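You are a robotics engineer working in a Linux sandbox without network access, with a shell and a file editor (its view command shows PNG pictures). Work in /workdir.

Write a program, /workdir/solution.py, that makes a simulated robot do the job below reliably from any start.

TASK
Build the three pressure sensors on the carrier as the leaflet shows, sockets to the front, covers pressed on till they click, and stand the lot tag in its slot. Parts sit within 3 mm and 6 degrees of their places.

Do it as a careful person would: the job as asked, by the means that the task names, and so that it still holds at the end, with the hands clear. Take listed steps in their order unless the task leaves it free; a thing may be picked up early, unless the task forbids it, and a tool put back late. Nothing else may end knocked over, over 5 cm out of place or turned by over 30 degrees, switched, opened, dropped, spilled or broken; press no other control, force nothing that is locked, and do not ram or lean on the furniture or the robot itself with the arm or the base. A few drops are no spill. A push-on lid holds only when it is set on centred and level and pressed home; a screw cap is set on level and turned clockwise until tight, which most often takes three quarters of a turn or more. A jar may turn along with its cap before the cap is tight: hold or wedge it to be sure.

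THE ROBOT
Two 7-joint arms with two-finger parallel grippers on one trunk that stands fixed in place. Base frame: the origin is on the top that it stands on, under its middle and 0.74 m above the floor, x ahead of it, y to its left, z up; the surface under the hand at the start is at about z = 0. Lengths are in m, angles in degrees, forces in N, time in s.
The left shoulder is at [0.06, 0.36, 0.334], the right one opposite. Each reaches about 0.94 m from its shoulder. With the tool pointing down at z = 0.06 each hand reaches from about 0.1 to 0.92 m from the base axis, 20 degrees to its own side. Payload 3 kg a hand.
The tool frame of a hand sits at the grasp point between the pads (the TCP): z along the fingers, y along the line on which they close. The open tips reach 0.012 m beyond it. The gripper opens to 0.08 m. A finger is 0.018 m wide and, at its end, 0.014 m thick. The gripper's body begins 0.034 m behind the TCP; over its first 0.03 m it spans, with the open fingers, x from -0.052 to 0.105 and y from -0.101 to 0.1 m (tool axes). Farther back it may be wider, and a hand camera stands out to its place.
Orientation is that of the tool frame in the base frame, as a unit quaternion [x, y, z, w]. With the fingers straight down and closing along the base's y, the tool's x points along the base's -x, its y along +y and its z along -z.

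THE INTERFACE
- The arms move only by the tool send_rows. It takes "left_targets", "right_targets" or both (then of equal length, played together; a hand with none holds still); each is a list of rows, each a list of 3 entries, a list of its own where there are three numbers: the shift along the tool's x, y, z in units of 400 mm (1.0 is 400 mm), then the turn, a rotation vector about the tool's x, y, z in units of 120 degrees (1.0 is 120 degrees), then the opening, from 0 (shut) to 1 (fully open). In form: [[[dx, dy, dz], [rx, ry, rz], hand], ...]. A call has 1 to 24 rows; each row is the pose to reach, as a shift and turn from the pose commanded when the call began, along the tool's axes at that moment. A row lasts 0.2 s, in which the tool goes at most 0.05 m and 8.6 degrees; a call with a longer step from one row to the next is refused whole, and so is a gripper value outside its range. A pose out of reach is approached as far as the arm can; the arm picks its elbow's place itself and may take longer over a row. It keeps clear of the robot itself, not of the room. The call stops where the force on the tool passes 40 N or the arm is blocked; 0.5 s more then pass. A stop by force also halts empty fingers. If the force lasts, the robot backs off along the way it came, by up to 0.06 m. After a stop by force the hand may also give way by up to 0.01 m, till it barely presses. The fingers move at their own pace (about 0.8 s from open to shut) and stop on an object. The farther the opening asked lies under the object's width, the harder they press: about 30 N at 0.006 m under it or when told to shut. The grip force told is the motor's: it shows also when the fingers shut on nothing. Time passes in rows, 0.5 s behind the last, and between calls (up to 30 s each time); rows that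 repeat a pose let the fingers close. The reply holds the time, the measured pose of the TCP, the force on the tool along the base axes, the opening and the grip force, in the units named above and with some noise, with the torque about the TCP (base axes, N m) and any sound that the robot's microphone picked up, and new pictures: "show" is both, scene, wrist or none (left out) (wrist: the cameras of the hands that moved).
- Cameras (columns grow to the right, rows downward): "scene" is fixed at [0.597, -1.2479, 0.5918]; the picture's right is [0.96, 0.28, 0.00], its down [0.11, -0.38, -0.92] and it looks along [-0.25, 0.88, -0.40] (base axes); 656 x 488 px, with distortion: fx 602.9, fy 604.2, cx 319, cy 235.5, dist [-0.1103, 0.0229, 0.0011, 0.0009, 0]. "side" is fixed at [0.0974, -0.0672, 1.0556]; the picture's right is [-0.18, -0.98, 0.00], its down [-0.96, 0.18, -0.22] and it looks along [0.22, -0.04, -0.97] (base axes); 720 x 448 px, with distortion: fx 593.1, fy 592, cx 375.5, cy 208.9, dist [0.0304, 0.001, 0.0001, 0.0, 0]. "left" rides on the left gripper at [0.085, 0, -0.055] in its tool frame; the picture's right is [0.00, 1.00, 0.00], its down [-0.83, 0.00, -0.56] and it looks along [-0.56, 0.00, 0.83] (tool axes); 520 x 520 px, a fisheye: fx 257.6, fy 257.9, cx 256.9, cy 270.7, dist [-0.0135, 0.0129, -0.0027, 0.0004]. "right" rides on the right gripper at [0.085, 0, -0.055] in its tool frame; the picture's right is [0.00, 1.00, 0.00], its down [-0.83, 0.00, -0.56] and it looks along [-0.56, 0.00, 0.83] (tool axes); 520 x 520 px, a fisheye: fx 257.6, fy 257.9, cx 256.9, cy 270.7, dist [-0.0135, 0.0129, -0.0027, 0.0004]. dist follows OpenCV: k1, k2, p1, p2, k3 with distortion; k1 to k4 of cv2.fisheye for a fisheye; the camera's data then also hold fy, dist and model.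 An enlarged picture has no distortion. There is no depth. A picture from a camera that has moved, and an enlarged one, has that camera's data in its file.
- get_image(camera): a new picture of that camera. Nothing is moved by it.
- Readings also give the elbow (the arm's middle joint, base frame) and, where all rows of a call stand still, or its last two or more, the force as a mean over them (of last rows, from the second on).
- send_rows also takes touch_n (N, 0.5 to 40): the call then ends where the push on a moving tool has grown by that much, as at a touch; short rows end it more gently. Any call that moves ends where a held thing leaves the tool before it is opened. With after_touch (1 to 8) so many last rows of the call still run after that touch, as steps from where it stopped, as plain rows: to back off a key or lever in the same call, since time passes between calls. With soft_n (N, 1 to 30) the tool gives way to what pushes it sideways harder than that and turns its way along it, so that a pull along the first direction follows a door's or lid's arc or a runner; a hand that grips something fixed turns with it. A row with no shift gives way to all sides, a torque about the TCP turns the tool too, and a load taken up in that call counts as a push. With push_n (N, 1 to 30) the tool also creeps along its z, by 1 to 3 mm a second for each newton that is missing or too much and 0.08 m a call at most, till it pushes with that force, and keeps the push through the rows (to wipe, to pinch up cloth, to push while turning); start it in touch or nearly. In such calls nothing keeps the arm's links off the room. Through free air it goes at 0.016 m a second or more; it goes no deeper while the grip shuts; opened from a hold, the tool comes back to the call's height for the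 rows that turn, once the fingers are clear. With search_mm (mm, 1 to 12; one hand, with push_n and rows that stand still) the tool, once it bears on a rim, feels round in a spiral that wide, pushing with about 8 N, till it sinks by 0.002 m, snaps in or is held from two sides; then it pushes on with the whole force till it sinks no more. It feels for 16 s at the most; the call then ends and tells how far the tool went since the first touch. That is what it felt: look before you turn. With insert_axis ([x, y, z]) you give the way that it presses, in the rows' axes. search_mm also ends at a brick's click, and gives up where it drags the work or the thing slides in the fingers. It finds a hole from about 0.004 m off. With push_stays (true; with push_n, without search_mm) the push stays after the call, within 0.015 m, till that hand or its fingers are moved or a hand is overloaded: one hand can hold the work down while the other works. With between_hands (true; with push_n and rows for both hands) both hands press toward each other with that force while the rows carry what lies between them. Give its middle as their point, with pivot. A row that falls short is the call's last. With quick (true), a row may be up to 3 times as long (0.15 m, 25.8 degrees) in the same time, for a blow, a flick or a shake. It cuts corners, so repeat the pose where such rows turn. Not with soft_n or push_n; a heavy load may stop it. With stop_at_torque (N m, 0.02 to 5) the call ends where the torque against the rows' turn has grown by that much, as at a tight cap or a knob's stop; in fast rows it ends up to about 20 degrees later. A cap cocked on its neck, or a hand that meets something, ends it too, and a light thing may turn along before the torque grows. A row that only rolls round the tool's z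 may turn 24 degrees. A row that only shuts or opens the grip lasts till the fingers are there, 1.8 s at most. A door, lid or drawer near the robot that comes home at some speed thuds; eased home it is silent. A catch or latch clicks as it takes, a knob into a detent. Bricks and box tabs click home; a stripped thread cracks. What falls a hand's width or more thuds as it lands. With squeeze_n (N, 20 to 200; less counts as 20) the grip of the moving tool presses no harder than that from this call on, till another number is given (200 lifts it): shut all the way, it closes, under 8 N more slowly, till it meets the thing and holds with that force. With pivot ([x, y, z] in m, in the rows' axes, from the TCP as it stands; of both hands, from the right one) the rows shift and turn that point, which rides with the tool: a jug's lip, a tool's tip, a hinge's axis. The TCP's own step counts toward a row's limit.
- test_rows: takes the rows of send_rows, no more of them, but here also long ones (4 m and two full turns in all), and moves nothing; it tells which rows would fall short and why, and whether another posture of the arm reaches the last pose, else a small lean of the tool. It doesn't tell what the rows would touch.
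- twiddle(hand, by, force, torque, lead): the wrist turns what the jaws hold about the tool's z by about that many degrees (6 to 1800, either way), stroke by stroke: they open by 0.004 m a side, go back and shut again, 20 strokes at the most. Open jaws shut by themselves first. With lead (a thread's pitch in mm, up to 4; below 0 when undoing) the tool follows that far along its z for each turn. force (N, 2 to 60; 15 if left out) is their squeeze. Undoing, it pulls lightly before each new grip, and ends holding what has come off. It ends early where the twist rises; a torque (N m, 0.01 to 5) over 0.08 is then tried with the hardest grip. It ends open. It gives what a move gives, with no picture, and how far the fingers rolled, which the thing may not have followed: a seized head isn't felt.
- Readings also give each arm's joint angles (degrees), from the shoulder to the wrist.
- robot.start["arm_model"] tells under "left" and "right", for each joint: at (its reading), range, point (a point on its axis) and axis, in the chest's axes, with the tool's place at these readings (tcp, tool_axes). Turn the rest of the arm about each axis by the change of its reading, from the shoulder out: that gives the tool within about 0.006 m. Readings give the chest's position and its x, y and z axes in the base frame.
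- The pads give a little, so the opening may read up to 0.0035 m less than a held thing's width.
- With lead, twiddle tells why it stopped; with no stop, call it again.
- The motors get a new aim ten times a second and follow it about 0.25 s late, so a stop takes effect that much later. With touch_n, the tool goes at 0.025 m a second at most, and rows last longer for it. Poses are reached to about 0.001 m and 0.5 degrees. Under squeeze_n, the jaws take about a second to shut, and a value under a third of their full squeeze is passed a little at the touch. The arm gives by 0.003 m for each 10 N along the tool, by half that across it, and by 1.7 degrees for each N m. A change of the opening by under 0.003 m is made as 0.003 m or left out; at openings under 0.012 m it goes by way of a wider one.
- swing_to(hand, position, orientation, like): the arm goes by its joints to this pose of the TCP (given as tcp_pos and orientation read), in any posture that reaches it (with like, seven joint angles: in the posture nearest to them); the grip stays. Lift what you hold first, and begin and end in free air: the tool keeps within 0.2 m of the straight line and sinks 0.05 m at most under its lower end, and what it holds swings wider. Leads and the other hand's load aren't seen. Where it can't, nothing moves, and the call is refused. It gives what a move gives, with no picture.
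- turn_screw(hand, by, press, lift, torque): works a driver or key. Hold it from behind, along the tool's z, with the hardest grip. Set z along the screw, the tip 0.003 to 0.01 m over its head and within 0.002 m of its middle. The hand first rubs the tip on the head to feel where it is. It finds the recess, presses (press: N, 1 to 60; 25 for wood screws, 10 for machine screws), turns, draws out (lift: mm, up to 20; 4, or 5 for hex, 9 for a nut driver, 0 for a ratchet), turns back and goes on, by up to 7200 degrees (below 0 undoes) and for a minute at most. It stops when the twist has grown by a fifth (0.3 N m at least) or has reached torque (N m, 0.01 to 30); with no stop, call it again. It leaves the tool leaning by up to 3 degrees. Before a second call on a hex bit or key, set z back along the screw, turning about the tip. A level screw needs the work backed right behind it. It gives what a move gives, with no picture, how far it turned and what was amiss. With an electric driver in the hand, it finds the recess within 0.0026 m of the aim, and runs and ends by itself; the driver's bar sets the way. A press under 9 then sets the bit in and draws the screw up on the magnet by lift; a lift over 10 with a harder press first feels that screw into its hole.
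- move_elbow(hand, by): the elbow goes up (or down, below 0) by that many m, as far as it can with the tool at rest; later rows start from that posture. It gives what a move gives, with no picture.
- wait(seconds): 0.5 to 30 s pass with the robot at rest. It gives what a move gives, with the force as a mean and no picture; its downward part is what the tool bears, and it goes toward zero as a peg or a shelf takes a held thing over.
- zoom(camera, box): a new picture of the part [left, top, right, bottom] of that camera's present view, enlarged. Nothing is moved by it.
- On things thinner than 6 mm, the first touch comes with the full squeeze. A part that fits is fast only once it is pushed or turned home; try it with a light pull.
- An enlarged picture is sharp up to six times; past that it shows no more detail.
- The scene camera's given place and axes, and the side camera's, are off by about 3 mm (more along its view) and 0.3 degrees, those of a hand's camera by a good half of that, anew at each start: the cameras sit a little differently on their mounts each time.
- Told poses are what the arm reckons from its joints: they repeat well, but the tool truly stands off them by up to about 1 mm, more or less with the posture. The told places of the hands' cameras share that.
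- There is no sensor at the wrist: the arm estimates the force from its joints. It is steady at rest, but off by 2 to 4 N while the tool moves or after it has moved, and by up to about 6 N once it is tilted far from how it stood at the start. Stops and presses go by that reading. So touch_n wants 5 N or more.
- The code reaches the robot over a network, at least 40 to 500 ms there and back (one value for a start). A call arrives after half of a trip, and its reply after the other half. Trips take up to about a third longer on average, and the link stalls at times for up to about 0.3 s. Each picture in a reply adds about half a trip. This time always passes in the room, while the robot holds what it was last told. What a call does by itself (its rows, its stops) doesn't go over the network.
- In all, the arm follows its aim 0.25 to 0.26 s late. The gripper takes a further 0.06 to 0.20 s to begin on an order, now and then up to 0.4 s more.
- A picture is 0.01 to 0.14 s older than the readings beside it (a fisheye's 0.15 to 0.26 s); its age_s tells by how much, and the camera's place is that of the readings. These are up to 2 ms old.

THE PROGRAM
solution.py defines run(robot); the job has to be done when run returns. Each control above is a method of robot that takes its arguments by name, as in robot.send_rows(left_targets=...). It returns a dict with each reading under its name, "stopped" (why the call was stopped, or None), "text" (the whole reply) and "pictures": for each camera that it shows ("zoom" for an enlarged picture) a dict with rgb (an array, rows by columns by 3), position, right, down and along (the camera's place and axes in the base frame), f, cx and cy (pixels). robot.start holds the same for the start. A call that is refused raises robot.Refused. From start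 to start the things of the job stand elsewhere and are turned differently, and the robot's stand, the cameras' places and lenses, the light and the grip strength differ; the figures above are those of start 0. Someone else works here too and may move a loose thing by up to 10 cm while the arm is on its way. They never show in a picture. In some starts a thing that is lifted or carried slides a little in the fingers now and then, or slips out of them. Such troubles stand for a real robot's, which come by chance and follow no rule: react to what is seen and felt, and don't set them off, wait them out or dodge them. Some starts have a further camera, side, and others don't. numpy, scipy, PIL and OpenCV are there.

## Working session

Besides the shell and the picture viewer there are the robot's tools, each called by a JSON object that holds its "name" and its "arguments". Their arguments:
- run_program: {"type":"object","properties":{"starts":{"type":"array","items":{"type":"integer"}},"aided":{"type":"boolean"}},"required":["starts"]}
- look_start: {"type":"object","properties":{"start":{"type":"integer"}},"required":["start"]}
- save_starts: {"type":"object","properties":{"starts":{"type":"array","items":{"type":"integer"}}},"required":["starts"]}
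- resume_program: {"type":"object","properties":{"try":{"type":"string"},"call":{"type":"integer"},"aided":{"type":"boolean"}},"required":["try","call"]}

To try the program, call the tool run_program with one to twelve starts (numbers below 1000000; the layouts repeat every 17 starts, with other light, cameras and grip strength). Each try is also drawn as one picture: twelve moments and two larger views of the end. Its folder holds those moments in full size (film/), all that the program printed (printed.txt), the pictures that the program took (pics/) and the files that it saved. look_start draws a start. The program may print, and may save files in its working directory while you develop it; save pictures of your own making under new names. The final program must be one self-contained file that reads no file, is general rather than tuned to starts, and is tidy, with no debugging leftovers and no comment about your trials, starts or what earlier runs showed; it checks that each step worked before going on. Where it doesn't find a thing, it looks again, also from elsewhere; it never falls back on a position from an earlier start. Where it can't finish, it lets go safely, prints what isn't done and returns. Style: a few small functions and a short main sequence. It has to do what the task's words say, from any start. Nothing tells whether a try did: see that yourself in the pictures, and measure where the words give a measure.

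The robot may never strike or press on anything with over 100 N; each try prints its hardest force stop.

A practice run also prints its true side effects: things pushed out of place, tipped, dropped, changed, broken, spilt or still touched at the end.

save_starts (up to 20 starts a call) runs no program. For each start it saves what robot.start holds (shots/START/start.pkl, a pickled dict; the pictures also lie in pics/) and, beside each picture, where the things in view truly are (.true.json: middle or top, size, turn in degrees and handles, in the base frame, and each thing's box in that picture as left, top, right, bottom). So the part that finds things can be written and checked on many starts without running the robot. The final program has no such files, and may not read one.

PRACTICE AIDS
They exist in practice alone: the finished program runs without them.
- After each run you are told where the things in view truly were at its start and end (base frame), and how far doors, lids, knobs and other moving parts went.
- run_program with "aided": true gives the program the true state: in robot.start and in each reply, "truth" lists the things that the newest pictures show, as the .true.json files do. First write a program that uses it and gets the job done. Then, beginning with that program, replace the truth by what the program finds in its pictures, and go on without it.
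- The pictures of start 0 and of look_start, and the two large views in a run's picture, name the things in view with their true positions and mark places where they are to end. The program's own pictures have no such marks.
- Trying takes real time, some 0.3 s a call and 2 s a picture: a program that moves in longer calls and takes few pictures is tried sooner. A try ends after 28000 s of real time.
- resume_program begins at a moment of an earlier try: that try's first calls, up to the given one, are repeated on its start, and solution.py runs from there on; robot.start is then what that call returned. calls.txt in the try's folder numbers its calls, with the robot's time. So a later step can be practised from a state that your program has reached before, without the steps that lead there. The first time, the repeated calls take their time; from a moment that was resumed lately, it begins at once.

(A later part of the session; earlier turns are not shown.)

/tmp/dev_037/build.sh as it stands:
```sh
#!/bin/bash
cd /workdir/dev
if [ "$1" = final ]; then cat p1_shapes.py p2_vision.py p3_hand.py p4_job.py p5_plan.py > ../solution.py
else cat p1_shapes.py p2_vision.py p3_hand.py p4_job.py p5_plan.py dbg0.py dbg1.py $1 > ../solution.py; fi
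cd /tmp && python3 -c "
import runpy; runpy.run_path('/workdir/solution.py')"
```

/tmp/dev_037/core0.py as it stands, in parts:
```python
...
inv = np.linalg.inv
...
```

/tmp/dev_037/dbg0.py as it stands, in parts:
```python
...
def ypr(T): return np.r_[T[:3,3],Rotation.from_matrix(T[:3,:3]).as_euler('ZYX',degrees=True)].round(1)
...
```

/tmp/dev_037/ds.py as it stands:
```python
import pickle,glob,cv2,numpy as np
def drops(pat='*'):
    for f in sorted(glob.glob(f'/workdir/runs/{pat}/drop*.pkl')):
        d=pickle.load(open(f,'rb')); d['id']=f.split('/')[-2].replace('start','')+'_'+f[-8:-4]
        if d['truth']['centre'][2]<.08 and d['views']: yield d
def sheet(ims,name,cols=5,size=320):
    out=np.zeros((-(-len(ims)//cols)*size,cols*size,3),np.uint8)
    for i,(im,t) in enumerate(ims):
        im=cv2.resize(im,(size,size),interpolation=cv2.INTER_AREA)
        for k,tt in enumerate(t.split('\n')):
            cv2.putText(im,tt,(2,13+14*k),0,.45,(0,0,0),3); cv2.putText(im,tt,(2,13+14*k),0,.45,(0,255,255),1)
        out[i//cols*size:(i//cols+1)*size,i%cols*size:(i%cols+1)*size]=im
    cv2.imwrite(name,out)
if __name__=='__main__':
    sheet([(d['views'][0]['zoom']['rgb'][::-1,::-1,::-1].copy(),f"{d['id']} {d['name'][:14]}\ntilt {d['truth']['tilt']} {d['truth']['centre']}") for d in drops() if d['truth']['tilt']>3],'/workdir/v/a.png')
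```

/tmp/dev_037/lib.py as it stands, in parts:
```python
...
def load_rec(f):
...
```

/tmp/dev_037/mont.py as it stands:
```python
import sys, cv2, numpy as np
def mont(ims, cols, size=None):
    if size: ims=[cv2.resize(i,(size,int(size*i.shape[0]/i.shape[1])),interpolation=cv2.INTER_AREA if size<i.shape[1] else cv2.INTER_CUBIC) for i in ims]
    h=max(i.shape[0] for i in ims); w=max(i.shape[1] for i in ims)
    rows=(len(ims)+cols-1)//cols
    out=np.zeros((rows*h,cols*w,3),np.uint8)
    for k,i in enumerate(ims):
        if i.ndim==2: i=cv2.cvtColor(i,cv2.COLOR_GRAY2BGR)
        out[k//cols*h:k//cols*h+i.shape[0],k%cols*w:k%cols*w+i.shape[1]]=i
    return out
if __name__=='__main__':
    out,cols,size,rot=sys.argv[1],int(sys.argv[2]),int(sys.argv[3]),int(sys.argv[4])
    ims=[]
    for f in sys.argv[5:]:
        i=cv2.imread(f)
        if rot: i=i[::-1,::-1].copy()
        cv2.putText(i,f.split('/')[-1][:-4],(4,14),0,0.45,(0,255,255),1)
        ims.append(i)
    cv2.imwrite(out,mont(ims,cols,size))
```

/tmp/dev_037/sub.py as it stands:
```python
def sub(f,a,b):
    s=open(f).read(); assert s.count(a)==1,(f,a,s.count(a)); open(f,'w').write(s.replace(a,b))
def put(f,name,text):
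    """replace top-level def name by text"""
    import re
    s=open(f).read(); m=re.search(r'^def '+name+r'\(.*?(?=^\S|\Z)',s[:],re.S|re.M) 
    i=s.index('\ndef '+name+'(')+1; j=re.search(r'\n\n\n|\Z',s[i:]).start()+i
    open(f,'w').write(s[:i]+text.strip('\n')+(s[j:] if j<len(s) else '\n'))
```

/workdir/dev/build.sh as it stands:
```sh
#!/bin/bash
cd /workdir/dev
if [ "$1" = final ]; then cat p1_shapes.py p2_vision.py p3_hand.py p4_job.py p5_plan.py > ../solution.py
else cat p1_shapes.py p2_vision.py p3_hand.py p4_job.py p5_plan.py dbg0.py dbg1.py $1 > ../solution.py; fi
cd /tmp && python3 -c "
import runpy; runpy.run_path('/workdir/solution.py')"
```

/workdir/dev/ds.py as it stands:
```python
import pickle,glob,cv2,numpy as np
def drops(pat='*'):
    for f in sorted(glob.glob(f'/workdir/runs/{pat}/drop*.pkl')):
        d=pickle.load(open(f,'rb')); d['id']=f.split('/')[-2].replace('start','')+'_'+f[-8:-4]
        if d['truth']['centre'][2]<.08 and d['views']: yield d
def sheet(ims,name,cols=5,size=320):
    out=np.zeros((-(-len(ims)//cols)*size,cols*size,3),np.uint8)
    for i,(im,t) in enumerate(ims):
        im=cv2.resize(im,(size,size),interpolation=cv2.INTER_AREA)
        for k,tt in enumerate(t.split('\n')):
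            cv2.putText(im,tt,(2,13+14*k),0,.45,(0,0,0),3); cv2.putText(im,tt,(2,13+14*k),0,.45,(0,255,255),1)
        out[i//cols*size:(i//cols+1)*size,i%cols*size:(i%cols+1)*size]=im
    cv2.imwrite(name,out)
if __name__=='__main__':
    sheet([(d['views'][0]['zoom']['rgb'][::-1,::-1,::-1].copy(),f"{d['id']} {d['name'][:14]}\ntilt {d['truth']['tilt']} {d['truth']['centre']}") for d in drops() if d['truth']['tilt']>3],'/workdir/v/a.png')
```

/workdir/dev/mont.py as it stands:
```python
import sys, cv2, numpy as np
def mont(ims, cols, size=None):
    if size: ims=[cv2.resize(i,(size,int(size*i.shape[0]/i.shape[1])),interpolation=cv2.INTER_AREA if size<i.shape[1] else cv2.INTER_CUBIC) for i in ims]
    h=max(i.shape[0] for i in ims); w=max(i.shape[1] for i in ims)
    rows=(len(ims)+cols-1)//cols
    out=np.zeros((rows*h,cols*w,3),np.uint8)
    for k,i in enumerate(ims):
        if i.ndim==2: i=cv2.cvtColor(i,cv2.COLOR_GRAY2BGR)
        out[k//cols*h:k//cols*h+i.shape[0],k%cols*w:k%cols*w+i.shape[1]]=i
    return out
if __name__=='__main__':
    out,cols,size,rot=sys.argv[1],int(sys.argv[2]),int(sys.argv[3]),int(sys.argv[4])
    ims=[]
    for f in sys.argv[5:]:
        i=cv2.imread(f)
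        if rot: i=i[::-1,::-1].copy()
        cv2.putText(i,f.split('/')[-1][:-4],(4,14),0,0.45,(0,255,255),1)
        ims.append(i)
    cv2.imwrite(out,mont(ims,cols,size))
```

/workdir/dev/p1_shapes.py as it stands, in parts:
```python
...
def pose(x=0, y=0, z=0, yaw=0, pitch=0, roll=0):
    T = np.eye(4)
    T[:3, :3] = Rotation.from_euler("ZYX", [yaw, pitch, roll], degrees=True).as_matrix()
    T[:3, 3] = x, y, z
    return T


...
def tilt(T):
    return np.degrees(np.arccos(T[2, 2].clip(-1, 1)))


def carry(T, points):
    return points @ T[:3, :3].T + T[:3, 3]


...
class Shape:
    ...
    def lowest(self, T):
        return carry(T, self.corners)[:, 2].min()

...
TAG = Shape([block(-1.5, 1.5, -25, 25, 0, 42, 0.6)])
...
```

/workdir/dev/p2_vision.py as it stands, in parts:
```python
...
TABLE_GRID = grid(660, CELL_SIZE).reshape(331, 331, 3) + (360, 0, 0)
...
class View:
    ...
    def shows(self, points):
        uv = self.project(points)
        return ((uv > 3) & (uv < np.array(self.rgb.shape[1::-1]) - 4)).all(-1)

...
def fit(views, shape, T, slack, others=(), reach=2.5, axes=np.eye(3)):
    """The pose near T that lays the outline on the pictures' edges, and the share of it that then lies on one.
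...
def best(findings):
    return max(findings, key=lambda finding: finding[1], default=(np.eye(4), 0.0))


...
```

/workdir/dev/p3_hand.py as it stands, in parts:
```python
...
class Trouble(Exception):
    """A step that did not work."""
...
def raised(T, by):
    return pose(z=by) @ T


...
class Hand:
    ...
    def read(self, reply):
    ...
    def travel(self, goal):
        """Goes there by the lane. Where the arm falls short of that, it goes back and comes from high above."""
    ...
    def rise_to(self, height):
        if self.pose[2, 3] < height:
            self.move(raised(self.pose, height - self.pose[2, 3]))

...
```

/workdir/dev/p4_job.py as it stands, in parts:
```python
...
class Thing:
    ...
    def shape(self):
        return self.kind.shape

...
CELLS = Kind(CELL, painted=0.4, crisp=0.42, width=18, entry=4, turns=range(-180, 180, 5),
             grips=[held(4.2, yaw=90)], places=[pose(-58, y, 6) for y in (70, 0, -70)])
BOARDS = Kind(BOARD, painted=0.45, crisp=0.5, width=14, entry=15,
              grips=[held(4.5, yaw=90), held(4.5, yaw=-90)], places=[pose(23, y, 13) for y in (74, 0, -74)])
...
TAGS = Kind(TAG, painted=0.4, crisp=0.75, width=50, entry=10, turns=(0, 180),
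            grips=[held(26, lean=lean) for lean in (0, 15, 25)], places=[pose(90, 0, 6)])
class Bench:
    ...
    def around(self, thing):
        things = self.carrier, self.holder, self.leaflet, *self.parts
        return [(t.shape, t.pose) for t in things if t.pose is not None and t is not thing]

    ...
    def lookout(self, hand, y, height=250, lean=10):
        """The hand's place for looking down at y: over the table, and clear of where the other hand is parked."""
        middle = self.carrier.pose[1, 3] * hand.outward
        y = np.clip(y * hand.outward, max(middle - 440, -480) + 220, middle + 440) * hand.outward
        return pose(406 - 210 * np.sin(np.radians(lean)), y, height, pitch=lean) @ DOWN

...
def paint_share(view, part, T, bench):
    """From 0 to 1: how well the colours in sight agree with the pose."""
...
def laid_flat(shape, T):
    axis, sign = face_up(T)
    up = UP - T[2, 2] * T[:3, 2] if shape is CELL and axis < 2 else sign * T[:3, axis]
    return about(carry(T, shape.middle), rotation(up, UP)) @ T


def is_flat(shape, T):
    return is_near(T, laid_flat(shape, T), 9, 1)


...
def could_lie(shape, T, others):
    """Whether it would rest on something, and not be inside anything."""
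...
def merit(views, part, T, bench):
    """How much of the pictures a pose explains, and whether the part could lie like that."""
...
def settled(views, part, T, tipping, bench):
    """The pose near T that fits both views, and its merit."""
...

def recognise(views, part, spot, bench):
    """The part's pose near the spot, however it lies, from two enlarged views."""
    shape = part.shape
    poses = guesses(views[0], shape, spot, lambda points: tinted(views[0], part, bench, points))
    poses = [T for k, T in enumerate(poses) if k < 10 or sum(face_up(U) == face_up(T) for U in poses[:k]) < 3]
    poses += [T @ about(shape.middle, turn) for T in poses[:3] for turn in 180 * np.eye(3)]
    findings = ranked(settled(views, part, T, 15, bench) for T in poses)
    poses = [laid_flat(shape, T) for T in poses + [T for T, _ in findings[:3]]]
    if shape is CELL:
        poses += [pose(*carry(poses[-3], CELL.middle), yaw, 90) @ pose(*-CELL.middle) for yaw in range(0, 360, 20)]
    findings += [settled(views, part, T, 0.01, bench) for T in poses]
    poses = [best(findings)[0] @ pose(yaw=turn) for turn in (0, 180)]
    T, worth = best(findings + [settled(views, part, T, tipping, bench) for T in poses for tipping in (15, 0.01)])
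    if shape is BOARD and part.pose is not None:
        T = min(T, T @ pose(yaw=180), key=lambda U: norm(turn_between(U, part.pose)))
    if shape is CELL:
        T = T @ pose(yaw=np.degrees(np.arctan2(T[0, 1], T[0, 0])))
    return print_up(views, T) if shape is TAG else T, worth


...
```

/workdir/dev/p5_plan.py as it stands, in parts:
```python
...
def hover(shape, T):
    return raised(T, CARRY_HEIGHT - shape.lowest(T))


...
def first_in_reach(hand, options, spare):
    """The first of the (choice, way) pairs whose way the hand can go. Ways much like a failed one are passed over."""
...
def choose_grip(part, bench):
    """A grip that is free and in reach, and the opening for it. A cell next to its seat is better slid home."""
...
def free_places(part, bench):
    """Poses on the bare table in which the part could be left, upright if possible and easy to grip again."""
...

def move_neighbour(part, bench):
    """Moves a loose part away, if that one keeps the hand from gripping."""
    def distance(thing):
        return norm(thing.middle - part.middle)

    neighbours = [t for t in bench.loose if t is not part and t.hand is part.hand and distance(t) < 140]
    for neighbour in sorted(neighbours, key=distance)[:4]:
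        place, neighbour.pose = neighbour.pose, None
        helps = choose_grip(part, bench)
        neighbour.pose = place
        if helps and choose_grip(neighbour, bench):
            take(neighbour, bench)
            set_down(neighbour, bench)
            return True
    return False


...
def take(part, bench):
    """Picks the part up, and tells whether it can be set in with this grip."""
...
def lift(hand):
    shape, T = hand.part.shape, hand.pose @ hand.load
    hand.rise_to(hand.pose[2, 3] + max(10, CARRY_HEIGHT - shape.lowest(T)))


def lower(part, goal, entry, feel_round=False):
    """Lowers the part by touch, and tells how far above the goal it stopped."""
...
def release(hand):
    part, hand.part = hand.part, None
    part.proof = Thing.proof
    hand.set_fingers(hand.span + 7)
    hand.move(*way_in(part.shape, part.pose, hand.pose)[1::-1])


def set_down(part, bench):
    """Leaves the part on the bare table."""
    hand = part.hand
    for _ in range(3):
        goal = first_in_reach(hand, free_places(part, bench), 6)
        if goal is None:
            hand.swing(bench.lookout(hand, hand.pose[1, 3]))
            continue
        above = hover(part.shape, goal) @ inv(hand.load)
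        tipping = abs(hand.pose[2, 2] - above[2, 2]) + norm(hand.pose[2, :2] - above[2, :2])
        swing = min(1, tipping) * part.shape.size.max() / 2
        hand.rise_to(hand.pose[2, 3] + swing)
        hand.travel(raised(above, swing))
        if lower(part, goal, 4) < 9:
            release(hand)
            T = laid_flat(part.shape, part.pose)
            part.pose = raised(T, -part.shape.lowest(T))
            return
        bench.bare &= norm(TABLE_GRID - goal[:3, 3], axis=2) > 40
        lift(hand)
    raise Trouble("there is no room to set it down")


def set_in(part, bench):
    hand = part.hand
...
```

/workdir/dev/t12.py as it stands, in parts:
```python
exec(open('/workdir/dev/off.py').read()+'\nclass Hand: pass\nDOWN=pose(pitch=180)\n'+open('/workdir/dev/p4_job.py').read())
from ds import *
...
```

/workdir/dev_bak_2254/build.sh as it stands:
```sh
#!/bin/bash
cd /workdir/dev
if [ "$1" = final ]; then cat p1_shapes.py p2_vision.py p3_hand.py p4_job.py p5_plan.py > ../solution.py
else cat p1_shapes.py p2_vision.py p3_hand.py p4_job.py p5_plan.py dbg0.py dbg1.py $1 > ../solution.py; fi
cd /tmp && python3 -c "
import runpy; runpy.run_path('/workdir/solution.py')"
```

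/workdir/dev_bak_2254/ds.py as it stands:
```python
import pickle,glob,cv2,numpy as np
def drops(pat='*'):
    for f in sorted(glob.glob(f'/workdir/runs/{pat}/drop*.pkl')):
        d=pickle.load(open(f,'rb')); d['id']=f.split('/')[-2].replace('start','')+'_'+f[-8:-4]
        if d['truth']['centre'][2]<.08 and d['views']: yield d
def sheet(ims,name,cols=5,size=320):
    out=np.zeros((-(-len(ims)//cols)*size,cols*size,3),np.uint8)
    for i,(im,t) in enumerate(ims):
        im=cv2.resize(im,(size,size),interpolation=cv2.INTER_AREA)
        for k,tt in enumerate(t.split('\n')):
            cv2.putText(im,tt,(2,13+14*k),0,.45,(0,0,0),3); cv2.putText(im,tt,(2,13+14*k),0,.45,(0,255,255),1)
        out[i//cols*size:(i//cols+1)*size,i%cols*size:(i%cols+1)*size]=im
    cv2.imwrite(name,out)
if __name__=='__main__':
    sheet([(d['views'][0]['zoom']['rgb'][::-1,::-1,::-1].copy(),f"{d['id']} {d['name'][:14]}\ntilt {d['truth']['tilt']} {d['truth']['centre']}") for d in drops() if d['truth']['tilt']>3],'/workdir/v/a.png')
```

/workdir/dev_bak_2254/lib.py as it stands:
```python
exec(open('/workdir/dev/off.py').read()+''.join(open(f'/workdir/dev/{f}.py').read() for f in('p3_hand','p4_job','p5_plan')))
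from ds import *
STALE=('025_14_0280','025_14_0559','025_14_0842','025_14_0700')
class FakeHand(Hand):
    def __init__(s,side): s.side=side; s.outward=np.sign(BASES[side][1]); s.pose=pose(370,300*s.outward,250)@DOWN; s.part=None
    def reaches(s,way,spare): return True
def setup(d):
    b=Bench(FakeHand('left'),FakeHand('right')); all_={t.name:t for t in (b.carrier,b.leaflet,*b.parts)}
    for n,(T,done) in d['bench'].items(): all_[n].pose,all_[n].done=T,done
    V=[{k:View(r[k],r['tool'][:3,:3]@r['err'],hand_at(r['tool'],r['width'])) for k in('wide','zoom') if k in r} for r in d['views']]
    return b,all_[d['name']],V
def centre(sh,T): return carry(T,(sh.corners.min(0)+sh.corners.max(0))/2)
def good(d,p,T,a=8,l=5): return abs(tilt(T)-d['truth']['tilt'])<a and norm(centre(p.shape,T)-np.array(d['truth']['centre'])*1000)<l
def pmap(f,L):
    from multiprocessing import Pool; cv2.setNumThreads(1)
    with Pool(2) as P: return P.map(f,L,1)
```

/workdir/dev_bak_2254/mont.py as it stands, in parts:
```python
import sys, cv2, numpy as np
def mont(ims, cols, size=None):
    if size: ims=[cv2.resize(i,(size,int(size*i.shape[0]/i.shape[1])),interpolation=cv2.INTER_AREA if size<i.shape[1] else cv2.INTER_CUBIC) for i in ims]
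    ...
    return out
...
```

```bash
cd /workdir; cat > dev/t50.py <<'E'
exec(open('/workdir/dev/lib.py').read())
d,b,p,V=load_rec('/workdir/runs/053_start55/rec0881.pkl')
print(d['t'])
T,w=recognise(V,p,d['spot'],b); print(ypr(T),w)
for tip in (15,.01):
    U,m=settled(V,p,p.goal,tip,b); print(tip,ypr(U),round(tilt(U)),round(m,2),could_lie(p.shape,U,b.around(p)),[round(fit([v],p.shape,U,(1,1,.01,.01,.01,.5),b.around(p),1.5)[1],2) for v in V],[paint_share(v,p,U,b) for v in V])
print(ypr(p.goal))
E
python3 dev/t50.py; ls runs/053_start55/d0881*; ls runs/053_start55/ | grep -i d088
```

```text
{'name': 'lot tag', 'centre': [0.285, -0.152, 0.029], 'size': [0.05, 0.003, 0.042], 'yaw': 0.0, 'tilt': 7, 'foot_top_z': [0.008, 0.05]}
[ 285.33 -119.1    38.64   80.57   90.    170.52] 0.1762772361286471
15 [ 285.63 -154.61    4.26   89.63   11.02   -0.64] 11 0.04 False [np.float64(0.79), np.float64(0.64)] [1, 1]
0.01 [ 285.68 -146.81    3.46   89.64   -0.01    0.06] 0 0.03 False [np.float64(0.65), np.float64(0.51)] [1, 1]
[ 285.08 -152.4     7.99   89.95   -0.01    0.06]
runs/053_start55/d0881_rec0.png
runs/053_start55/d0881_rec1.png
d0881_rec0.png
d0881_rec1.png
d0889_rec0.png
d0889_rec1.png
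```

```bash
cd /workdir; rm -f v/a.png; python3 dev/mont.py v/a.png 2 600 0 runs/053_start55/d0881_rec0.png runs/053_start55/d0881_rec1.png
```

```text
(no output)
```

View /workdir/v/a.png

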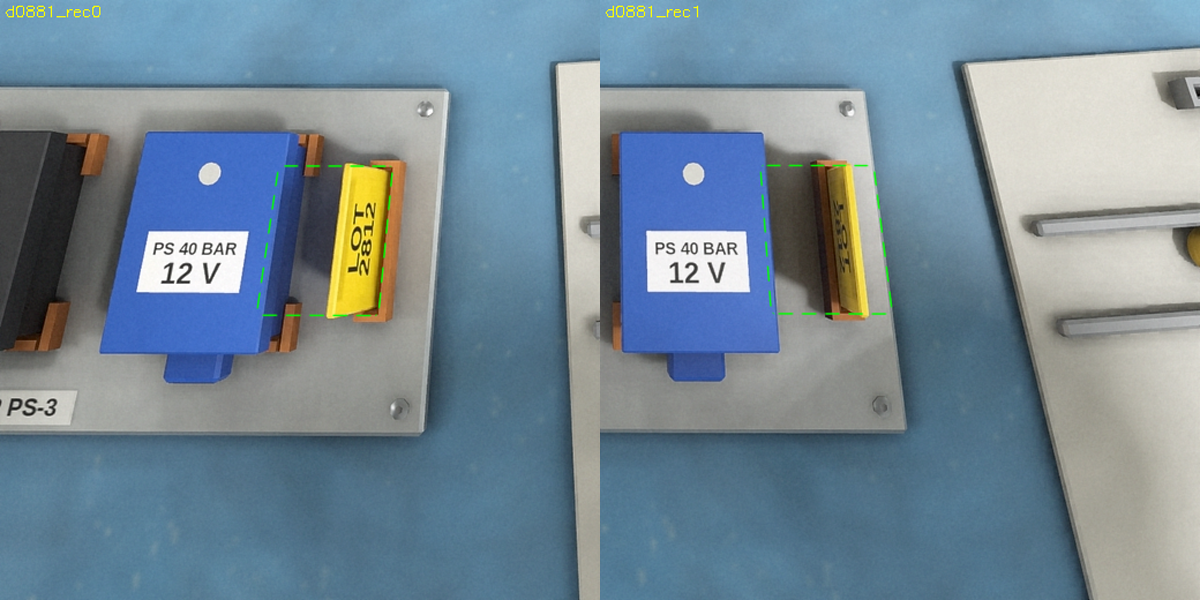

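```bash
cd /workdir; cat > dev/t50.py <<'E'
exec(open('/workdir/dev/lib.py').read())
d,b,p,V=load_rec('/workdir/runs/053_start55/rec0881.pkl')
for reach in (2.5,4,6):
  for sl in ((3,3,1,8,8,3),(3,3,.5,15,15,3)):
    U,q=fit(V,p.shape,p.goal,sl,b.around(p),reach); m=merit(V,p,U,b)
    print(reach,sl,ypr(U),round(tilt(U)),round(q,2),round(m,2),could_lie(p.shape,U,b.around(p)),is_flat(p.shape,U))
E
python3 dev/t50.py
```

```text
2.5 (3, 3, 1, 8, 8, 3) [ 285.47 -150.39   10.7    89.76   -6.24   -1.47] 6 0.56 0.15 True False
2.5 (3, 3, 0.5, 15, 15, 3) [ 285.84 -149.7     8.04   89.82   -5.62   -1.69] 6 0.48 0.14 True False
4 (3, 3, 1, 8, 8, 3) [ 285.34 -152.68    7.87   90.01    6.32    0.18] 6 0.84 0.23 True False
4 (3, 3, 0.5, 15, 15, 3) [ 285.34 -152.74    7.91   90.      6.41    0.17] 6 0.84 0.23 True False
6 (3, 3, 1, 8, 8, 3) [ 285.92 -149.73    7.7    89.97    2.15   -0.65] 2 0.78 0.27 True False
6 (3, 3, 0.5, 15, 15, 3) [ 285.37 -152.77    7.92   90.02    6.45    0.12] 6 0.89 0.24 True False
```

```bash
cd /workdir; cat dev/sub.py; cat dev/resume.py; cat dev/_lost.py; sed -n '/FELL cell of the white/,/GAVE UP/p' runs/053_start55/log.txt | cut -c1-200 | head -40
```

```text
def sub(f,a,b):
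    s=open(f).read(); assert s.count(a)==1,(f,a,s.count(a)); open(f,'w').write(s.replace(a,b))
def put(f,name,text):
    """replace top-level def name by text"""
    import re
    s=open(f).read(); m=re.search(r'^def '+name+r'\(.*?(?=^\S|\Z)',s[:],re.S|re.M) 
    i=s.index('\ndef '+name+'(')+1; j=re.search(r'\n\n\n|\Z',s[i:]).start()+i
    open(f,'w').write(s[:i]+text.strip('\n')+(s[j:] if j<len(s) else '\n'))
"""python3 dev/resume.py runs/030_start2/state0123.pkl [extra hook]: debug build that begins from that state"""
import sys,pickle,base64,zlib,subprocess,re,numpy as np,os
d=pickle.load(open(sys.argv[1],'rb'))
s={k:d[k] for k in('bench','err','bare') if k in d}
if 'err' not in s:
    L=open(os.path.dirname(sys.argv[1])+'/log.txt').read()
    s['err']=[np.array(re.search(f'cal {h} \\[(.*?)\\]',L).group(1).split(),float) for h in('left','right')]
open('/workdir/dev/_resume.py','w').write(f'''

import base64 as _b64,zlib as _z
def survey(b):
    s=_pickle.loads(_z.decompress(_b64.b64decode({base64.b64encode(zlib.compress(pickle.dumps(s)))!r})))
    for o in (b.carrier,b.holder,b.leaflet,*b.parts): o.pose,o.done=s['bench'][o.name]
    for h,e in zip(b.hands,s['err']): h.camera_error=e
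    if 'bare' in s: b.bare=np.unpackbits(s['bare'])[:b.bare.size].reshape(b.bare.shape).astype(bool)
    else:
        for h,y in ((0,0),(0,350),(1,-370)): look_from(b.hands[h],y,b)
_m1=mount
def mount(p,b,lost=False):
    if not p.done: _m1(p,b,lost)
''')
subprocess.run(['/workdir/dev/build.sh',' '.join(['_resume.py']+sys.argv[2:])])
_m3=mount
def mount(p,b,lost=False): _m3(p,b,lost or p.name=='cell of the blue housing')
685s c323     FELL cell of the white housing [ 267. -277.   71.]
685s c323   ! set_down it slipped out of the fingers
702s c338  recog cell of the white housing [ 280. -308.    9.] [ 280.1 -302.3    6.3    0.     0.     0. ] tilt 0 M 0.98 | est-true [0.1 1.7 0.6] yaw -3.0 tilt 0
745s c343   ! SLIDE True right [ 296 -304   29   60    0   50]
745s c343   ! take there was no room to grip it
745s c343  took cell of the white housing w 0.0 None
764s c358  recog cell of the white housing [ 280. -308.    9.] [ 279.9 -302.2    5.8    0.     0.     0. ] tilt 0 M 0.94 | est-true [-0.1  1.8  0.1] yaw -4.0 tilt 0
807s c363   ! SLIDE True right [ 301 -307   29   60    0   50]
807s c363   ! take there was no room to grip it
807s c363  took cell of the white housing w 0.0 None
824s c378  recog cell of the white housing [ 276. -316.    9.] [ 281.1 -304.1    5.4    0.     0.     0. ] tilt 0 M 0.9 | est-true [ 0.1  1.9 -0.4] yaw -4.0 tilt 0
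824s c378   ! SLIDE False right [ 349 -406  249    0    0   16]
824s c378   ! take there was no room to grip it
824s c378  took cell of the white housing w 80.1 None
868s c392  recog cell of the white housing [ 280. -316.    9.] [ 280.9 -304.     5.9   -0.    -0.     0. ] tilt 0 M 0.92 | est-true [-0.1  2.   0.2] yaw -4.0 tilt 0
868s c392   ! SLIDE False right [ 352 -406  250    0    0   15]
868s c392   ! take there was no room to grip it
868s c392  took cell of the white housing w 80.1 None
913s c406  recog cell of the white housing [ 280. -316.    9.] [ 281.1 -304.     5.6    0.     0.     0. ] tilt 0 M 0.92 | est-true [ 0.1  2.  -0.1] yaw -4.0 tilt 0
913s c406   ! SLIDE False right [ 351 -406  250    0    0   15]
913s c406   ! take there was no room to grip it
913s c406  took cell of the white housing w 80.1 None
957s c420  recog cell of the white housing [ 280. -316.    9.] [ 281.2 -304.     6.2    0.     0.     0. ] tilt 0 M 0.93 | est-true [0.2 2.  0.4] yaw -4.0 tilt 0
999s c425   ! SLIDE True right [ 297 -301   28   59    0   59]
999s c425   ! take there was no room to grip it
999s c425  took cell of the white housing w 0.0 None
1016s c440  recog cell of the white housing [ 348. -316.    9.] [ 336.  -329.1   50.1  -75.3   59.4  -77.2] tilt 84 M 0.09 | est-true [ 59.2 -22.8  40.6] yaw -5.0 tilt 0
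1036s c448  recog cell of the white housing [ 280. -316.    9.] [ 280.8 -304.1    5.2    0.     0.     0. ] tilt 0 M 0.94 | est-true [-0.2  1.9 -0.6] yaw -5.0 tilt 0
1036s c448   ! SLIDE False right [ 352 -406  250    0    0   15]
1036s c448   ! take there was no room to grip it
1036s c448  took cell of the white housing w 80.1 None
1080s c462  recog cell of the white housing [ 280. -316.    9.] [ 281.  -304.4    5.8    0.     0.     0. ] tilt 0 M 0.92 | est-true [-0.   1.6  0. ] yaw -5.0 tilt 0
1080s c462   ! SLIDE False right [ 352 -406  251    0    0   15]
1080s c462   ! take there was no room to grip it
1080s c462  took cell of the white housing w 80.1 None
1125s c476  recog cell of the white housing [ 348. -320.    9.] [ 335.9 -328.4   51.3  -72.4   61.9  -74.4] tilt 83 M 0.11 | est-true [ 59.1 -22.1  41.9] yaw -5.0 tilt 0
1144s c484  recog cell of the white housing [ 280. -316.    9.] [ 281.  -304.2    5.4   -0.    -0.     0. ] tilt 0 M 0.91 | est-true [ 0.   1.8 -0.3] yaw -5.0 tilt 0
1144s c484   ! SLIDE False right [ 351 -406  249    0    0   15]
1144s c484   ! take there was no room to grip it
1144s c484  took cell of the white housing w 80.1 None
```

```bash
cd /workdir; mkdir -p dev/old; cat dev/p[1-5]_*.py > dev/old/src_before_054.py; cat > /tmp/e1.py <<'E'
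exec(open('/workdir/dev/sub.py').read())
P5='/workdir/dev/p5_plan.py'; P4='/workdir/dev/p4_job.py'
put(P5,'move_neighbour','''
def grips_without(part, things, bench):
    """Whether the part could be gripped if the things were gone."""
    places = [thing.pose for thing in things]
    for thing in things:
        thing.pose = None
    choice = choose_grip(part, bench)
    for thing, place in zip(things, places):
        thing.pose = place
    return bool(choice)


def move_neighbour(part, bench):
    """Moves away one of the loose parts that keep the hand from gripping."""
    def distance(thing):
        return norm(thing.middle - part.middle)

    neighbours = [t for t in bench.loose if t is not part and t.hand is part.hand and distance(t) < 140]
    neighbours = sorted(neighbours, key=distance)[:4]
    if not (neighbours and grips_without(part, neighbours, bench)):
        return False
    for neighbour in sorted(neighbours, key=lambda thing: not grips_without(part, [thing], bench)):
        if choose_grip(neighbour, bench):
            take(neighbour, bench)
            set_down(neighbour, bench)
            return True
    return False
''')
put(P5,'set_down','''
def set_down(part, bench):
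    """Leaves the part on the bare table. If it touches as early at two places, it hangs lower than was thought."""
    hand, early = part.hand, 0
    for _ in range(3):
        goal = first_in_reach(hand, free_places(part, bench), 6)
        if goal is None:
            hand.swing(bench.lookout(hand, hand.pose[1, 3]))
            continue
        above = hover(part.shape, goal) @ inv(hand.load)
        tipping = abs(hand.pose[2, 2] - above[2, 2]) + norm(hand.pose[2, :2] - above[2, :2])
        swing = early + min(1, tipping) * part.shape.size.max() / 2
        hand.rise_to(hand.pose[2, 3] + swing)
        hand.travel(raised(above, swing))
        before, early = early, lower(part, goal, 4)
        if early < 9 or abs(early - before) < 3:
            release(hand)
            T = laid_flat(part.shape, part.pose)
            part.pose = raised(T, -part.shape.lowest(T))
            return
        bench.bare &= norm(TABLE_GRID - goal[:3, 3], axis=2) > 40
        lift(hand)
    raise Trouble("there is no room to set it down")
''')
sub(P4,'''def recognise(views, part, spot, bench):''','''def in_slots(views, tag, spot, bench):
    """How the tag might lean in a slot near the spot, where little of its outline shows."""
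    for slot, lean in product((tag.goal, bench.holder.pose @ TAGS.places[0]), (-8, 0, 8)):
        if norm(carry(slot, TAG.middle) - spot) < 40:
            T, _ = fit(views, TAG, slot @ pose(pitch=lean), (3, 3, 0.5, 8, 8, 3), bench.around(tag))
            yield T, 2 * merit(views, tag, T, bench)


def recognise(views, part, spot, bench):''')
sub(P4,'''    findings += [settled(views, part, T, 0.01, bench) for T in poses]
''','''    findings += [settled(views, part, T, 0.01, bench) for T in poses]
    if shape is TAG:
        findings += in_slots(views, part, spot, bench)
''')
E
python3 /tmp/e1.py; cat > dev/t50.py <<'E'
exec(open('/workdir/dev/lib.py').read())
import glob
L=[]
for f in sorted(glob.glob('/workdir/runs/0[3-5]*_start*/rec*.pkl')):
    try: d=pickle.load(open(f,'rb'))
    except Exception as e: continue
    if d['name']!='lot tag' or not d['truth']: continue
    d,b,p,V=load_rec(f)
    r=list(in_slots(V,p,d['spot'],b))
    if r:
        T,w=best(r); t=d['t']
        print(f[14:],ypr(T),round(w,2),'old',round(d['result'][1],2),t and (t['centre'],t['tilt']),flush=True)
E
python3 dev/t50.py
```

```text
037_start10/rec0814.pkl [283.96 -55.33   7.19  90.04  -6.71   0.51] 0.27 old 0.22 ([0.281, -0.054, 0.034], 13)
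037_start11/rec2533.pkl [ 285.77 -250.83    8.31   89.63  -10.32   -0.8 ] 0.0 old 0.0 ([0.401, -0.298, 0.002], 90)
037_start7/rec0826.pkl [284.74 -53.16   7.19  90.21  -8.88  -0.04] 0.0 old 0.0 ([0.383, -0.122, 0.002], 90)
046_start10/rec0522.pkl [ 370.19 -256.05    5.97   -3.85   -6.05    1.3 ] 0.0 old 0.46 ([0.347, -0.233, 0.027], 0)
046_start3/rec0691.pkl [ 388.79 -314.05    6.34   17.7   -10.25   -4.1 ] 0.0 old 0.57 ([0.364, -0.313, 0.027], 0)
046_start5/rec0705.pkl [ 288.93 -254.83    8.43   90.73   13.07   -6.16] 0.2 old 0.36 ([0.271, -0.257, 0.04], 63)
049_start53/rec0542.pkl [ 341.52 -326.98    5.66    0.62    1.32    0.96] 0.73 old 0.33 ([0.342, -0.326, 0.027], 0)
049_start55/rec0682.pkl [ 345.09 -336.86    5.62    4.23   -8.63    1.01] 0.0 old 0.45 ([0.375, -0.31, 0.005], 100)
049_start56/rec0557.pkl [ 285.81 -253.33    7.06   89.96   -9.59   -0.36] 0.0 old 0.0 ([0.439, -0.299, 0.006], 98)
053_start46/rec0607.pkl [285.14 -51.24   8.98  89.53  -9.5   -0.29] 0.0 old 0.0 ([0.158, -0.015, 0.002], 90)
053_start52/rec0581.pkl [ 417.58 -270.08    5.57    2.71    0.76   -1.33] 0.03 old 0.54 ([0.399, -0.234, 0.027], 1)
053_start55/rec0881.pkl [ 285.34 -152.7     7.87   90.01    6.35    0.18] 0.47 old 0.18 ([0.285, -0.152, 0.029], 7)
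```

```bash
cd /workdir; cat > dev/_tagonly.py <<'E'

_m3=mount
def mount(p,b,lost=False):
    if p.name=='lot tag': _m3(p,b,True)
E
python3 dev/resume.py runs/053_start55/state0863.pkl _tagonly.py; sed -n 855,866p runs/053_start55/calls.txt | cut -c1-150
```

```text
855 1786.8 s send_rows
856 1791.3 s send_rows
857 1792.5 s wait
858 1792.8 s get_image
859 1793.1 s zoom
860 1794.2 s send_rows
861 1795.7 s send_rows
862 1797.3 s send_rows
863 1799.1 s send_rows
864 1800.0 s send_rows
865 1800.9 s send_rows
866 1802.2 s wait
```

{"name": "resume_program", "arguments": {"try": "053_start55", "call": 863, "aided": true}}

```text
start 55: the program ran to its end; ended at 1846 s after 30 calls; force stops 0; side effects: none; picture: runs/054_start55/film.png
truly, at the start (base frame, m): lot tag middle [0.344, -0.337, 0.027], turned -86.0 degrees; white sensor housing middle [0.173, 0.226, 0.014], turned -94.0 degrees; pressure cell middle [0.192, -0.277, 0.01], turned -86.0 degrees; red sensor board middle [0.282, -0.415, 0.02], turned -86.0 degrees; black sensor housing middle [0.256, 0.395, 0.014], turned -124.0 degrees; pressure cell middle [0.197, -0.347, 0.01], turned -86.0 degrees; green sensor board middle [0.272, -0.267, 0.02], turned -86.0 degrees; blue sensor housing middle [0.139, 0.119, 0.014], turned -60.0 degrees; pressure cell middle [0.201, -0.416, 0.01], turned -86.0 degrees; yellow sensor board middle [0.277, -0.341, 0.02], turned -86.0 degrees; white sensor cover middle [0.509, 0.303, 0.005], turned -70.0 degrees; black sensor cover middle [0.419, 0.163, 0.005], turned -61.0 degrees; blue sensor cover middle [0.402, 0.327, 0.005], turned -58.0 degrees; leaflet middle [0.629, -0.037, 0.133], turned -93.0 degrees; sensor parts holder middle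 [0.254, -0.343, 0.008], turned -86.0 degrees
truly, at the end (base frame, m): lot tag middle [0.285, -0.152, 0.029], turned 0.0 degrees; white sensor housing middle [0.278, 0.085, 0.022], turned -90.0 degrees; pressure cell middle [0.281, -0.306, 0.01], turned -95.0 degrees; red sensor board middle [0.286, 0.085, 0.028], turned -90.0 degrees; black sensor housing middle [0.278, -0.004, 0.022], turned -90.0 degrees; pressure cell middle [0.286, -0.004, 0.016], turned -116.0 degrees; green sensor board middle [0.285, -0.005, 0.028], turned -90.0 degrees; blue sensor housing middle [0.278, -0.095, 0.022], turned -90.0 degrees; pressure cell middle [0.286, -0.095, 0.016], turned -60.0 degrees; yellow sensor board middle [0.285, -0.095, 0.028], turned -90.0 degrees; white sensor cover middle [0.285, 0.085, 0.034], turned -90.0 degrees; black sensor cover middle [0.285, -0.004, 0.034], turned -90.0 degrees; blue sensor cover middle [0.285, -0.095, 0.034], turned -90.0 degrees; sensor parts holder middle [0.254, -0.343, 0.008], turned -86.0 degrees
```

```bash
cd /workdir; cut -c1-200 runs/054_start55/log.txt; python3 dev/resume.py runs/053_start55/state0325.pkl; cat > dev/_cell1.py <<'E'

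_m3=mount
def mount(p,b,lost=False):
    if p.kind in (CELLS,BOARDS): _m3(p,b,lost or p.name=='cell of the white housing')
E
python3 dev/resume.py runs/053_start55/state0325.pkl _cell1.py
```

```text
1805s c8  host [284.7  -3.6   0.1  -0.    0.1   0. ] 0.82
1805s c8  NOT SEATED lot tag [-0.4 -0.7 48.4  0.1  0.1 -0.3] 0.7 | est-true [ 0.3 -0.9 48.4] yaw 90.0 tilt 7
1822s c21  recog lot tag [ 284. -152.   26.] [ 285.4 -151.6    8.    90.1    4.9    0.3] tilt 5 M 0.62 | est-true [ 0.4  2.2 -0.1] yaw 90.0 tilt 7
1837s c25  host [284.9  -3.5  -0.1  -0.    0.1   0. ] 0.82
1837s c25  SEATED lot tag [ 1.4 -0.3  1.3  0.1  3.1  0.1] 0.82 | est-true [0.2 2.  1.2] yaw 90.0 tilt 7
1846s c30 cpu 11 wall 41
```

{"name": "resume_program", "arguments": {"try": "053_start55", "call": 325, "aided": true}}

```text
start 55: the program ran to its end; ended at 1249 s after 303 calls; force stops 0; side effects: none; picture: runs/055_start55/film.png
truly, at the start (base frame, m): lot tag middle [0.344, -0.337, 0.027], turned -86.0 degrees; white sensor housing middle [0.173, 0.226, 0.014], turned -94.0 degrees; pressure cell middle [0.192, -0.277, 0.01], turned -86.0 degrees; red sensor board middle [0.282, -0.415, 0.02], turned -86.0 degrees; black sensor housing middle [0.256, 0.395, 0.014], turned -124.0 degrees; pressure cell middle [0.197, -0.347, 0.01], turned -86.0 degrees; green sensor board middle [0.272, -0.267, 0.02], turned -86.0 degrees; blue sensor housing middle [0.139, 0.119, 0.014], turned -60.0 degrees; pressure cell middle [0.201, -0.416, 0.01], turned -86.0 degrees; yellow sensor board middle [0.277, -0.341, 0.02], turned -86.0 degrees; white sensor cover middle [0.509, 0.303, 0.005], turned -70.0 degrees; black sensor cover middle [0.419, 0.163, 0.005], turned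 -61.0 degrees; blue sensor cover middle [0.402, 0.327, 0.005], turned -58.0 degrees; leaflet middle [0.629, -0.037, 0.133], turned -93.0 degrees; sensor parts holder middle [0.254, -0.343, 0.008], turned -86.0 degrees
truly, at the end (base frame, m): lot tag middle [0.344, -0.337, 0.027], turned -86.0 degrees; white sensor housing middle [0.278, 0.085, 0.022], turned -90.0 degrees; pressure cell middle [0.285, 0.085, 0.016], turned 139.0 degrees; red sensor board middle [0.285, 0.085, 0.028], turned -90.0 degrees; black sensor housing middle [0.278, -0.005, 0.022], turned -90.0 degrees; pressure cell middle [0.285, -0.005, 0.016], turned -115.0 degrees; green sensor board middle [0.285, -0.005, 0.028], turned -90.0 degrees; blue sensor housing middle [0.278, -0.095, 0.022], turned -90.0 degrees; pressure cell middle [0.285, -0.096, 0.016], turned -60.0 degrees; yellow sensor board middle [0.286, -0.095, 0.028], turned -90.0 degrees; white sensor cover middle [0.509, 0.303, 0.005], turned -70.0 degrees; black sensor cover middle [0.419, 0.163, 0.005], turned -61.0 degrees; blue sensor cover middle [0.402, 0.327, 0.005], turned -58.0 degrees; sensor parts holder middle [0.254, -0.343, 0.008], turned -86.0 degrees
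cell of the white housing: there was no room to grip it
cell of the white housing: there was no room to grip it
cell of the white housing: the hand met something on its way down
```

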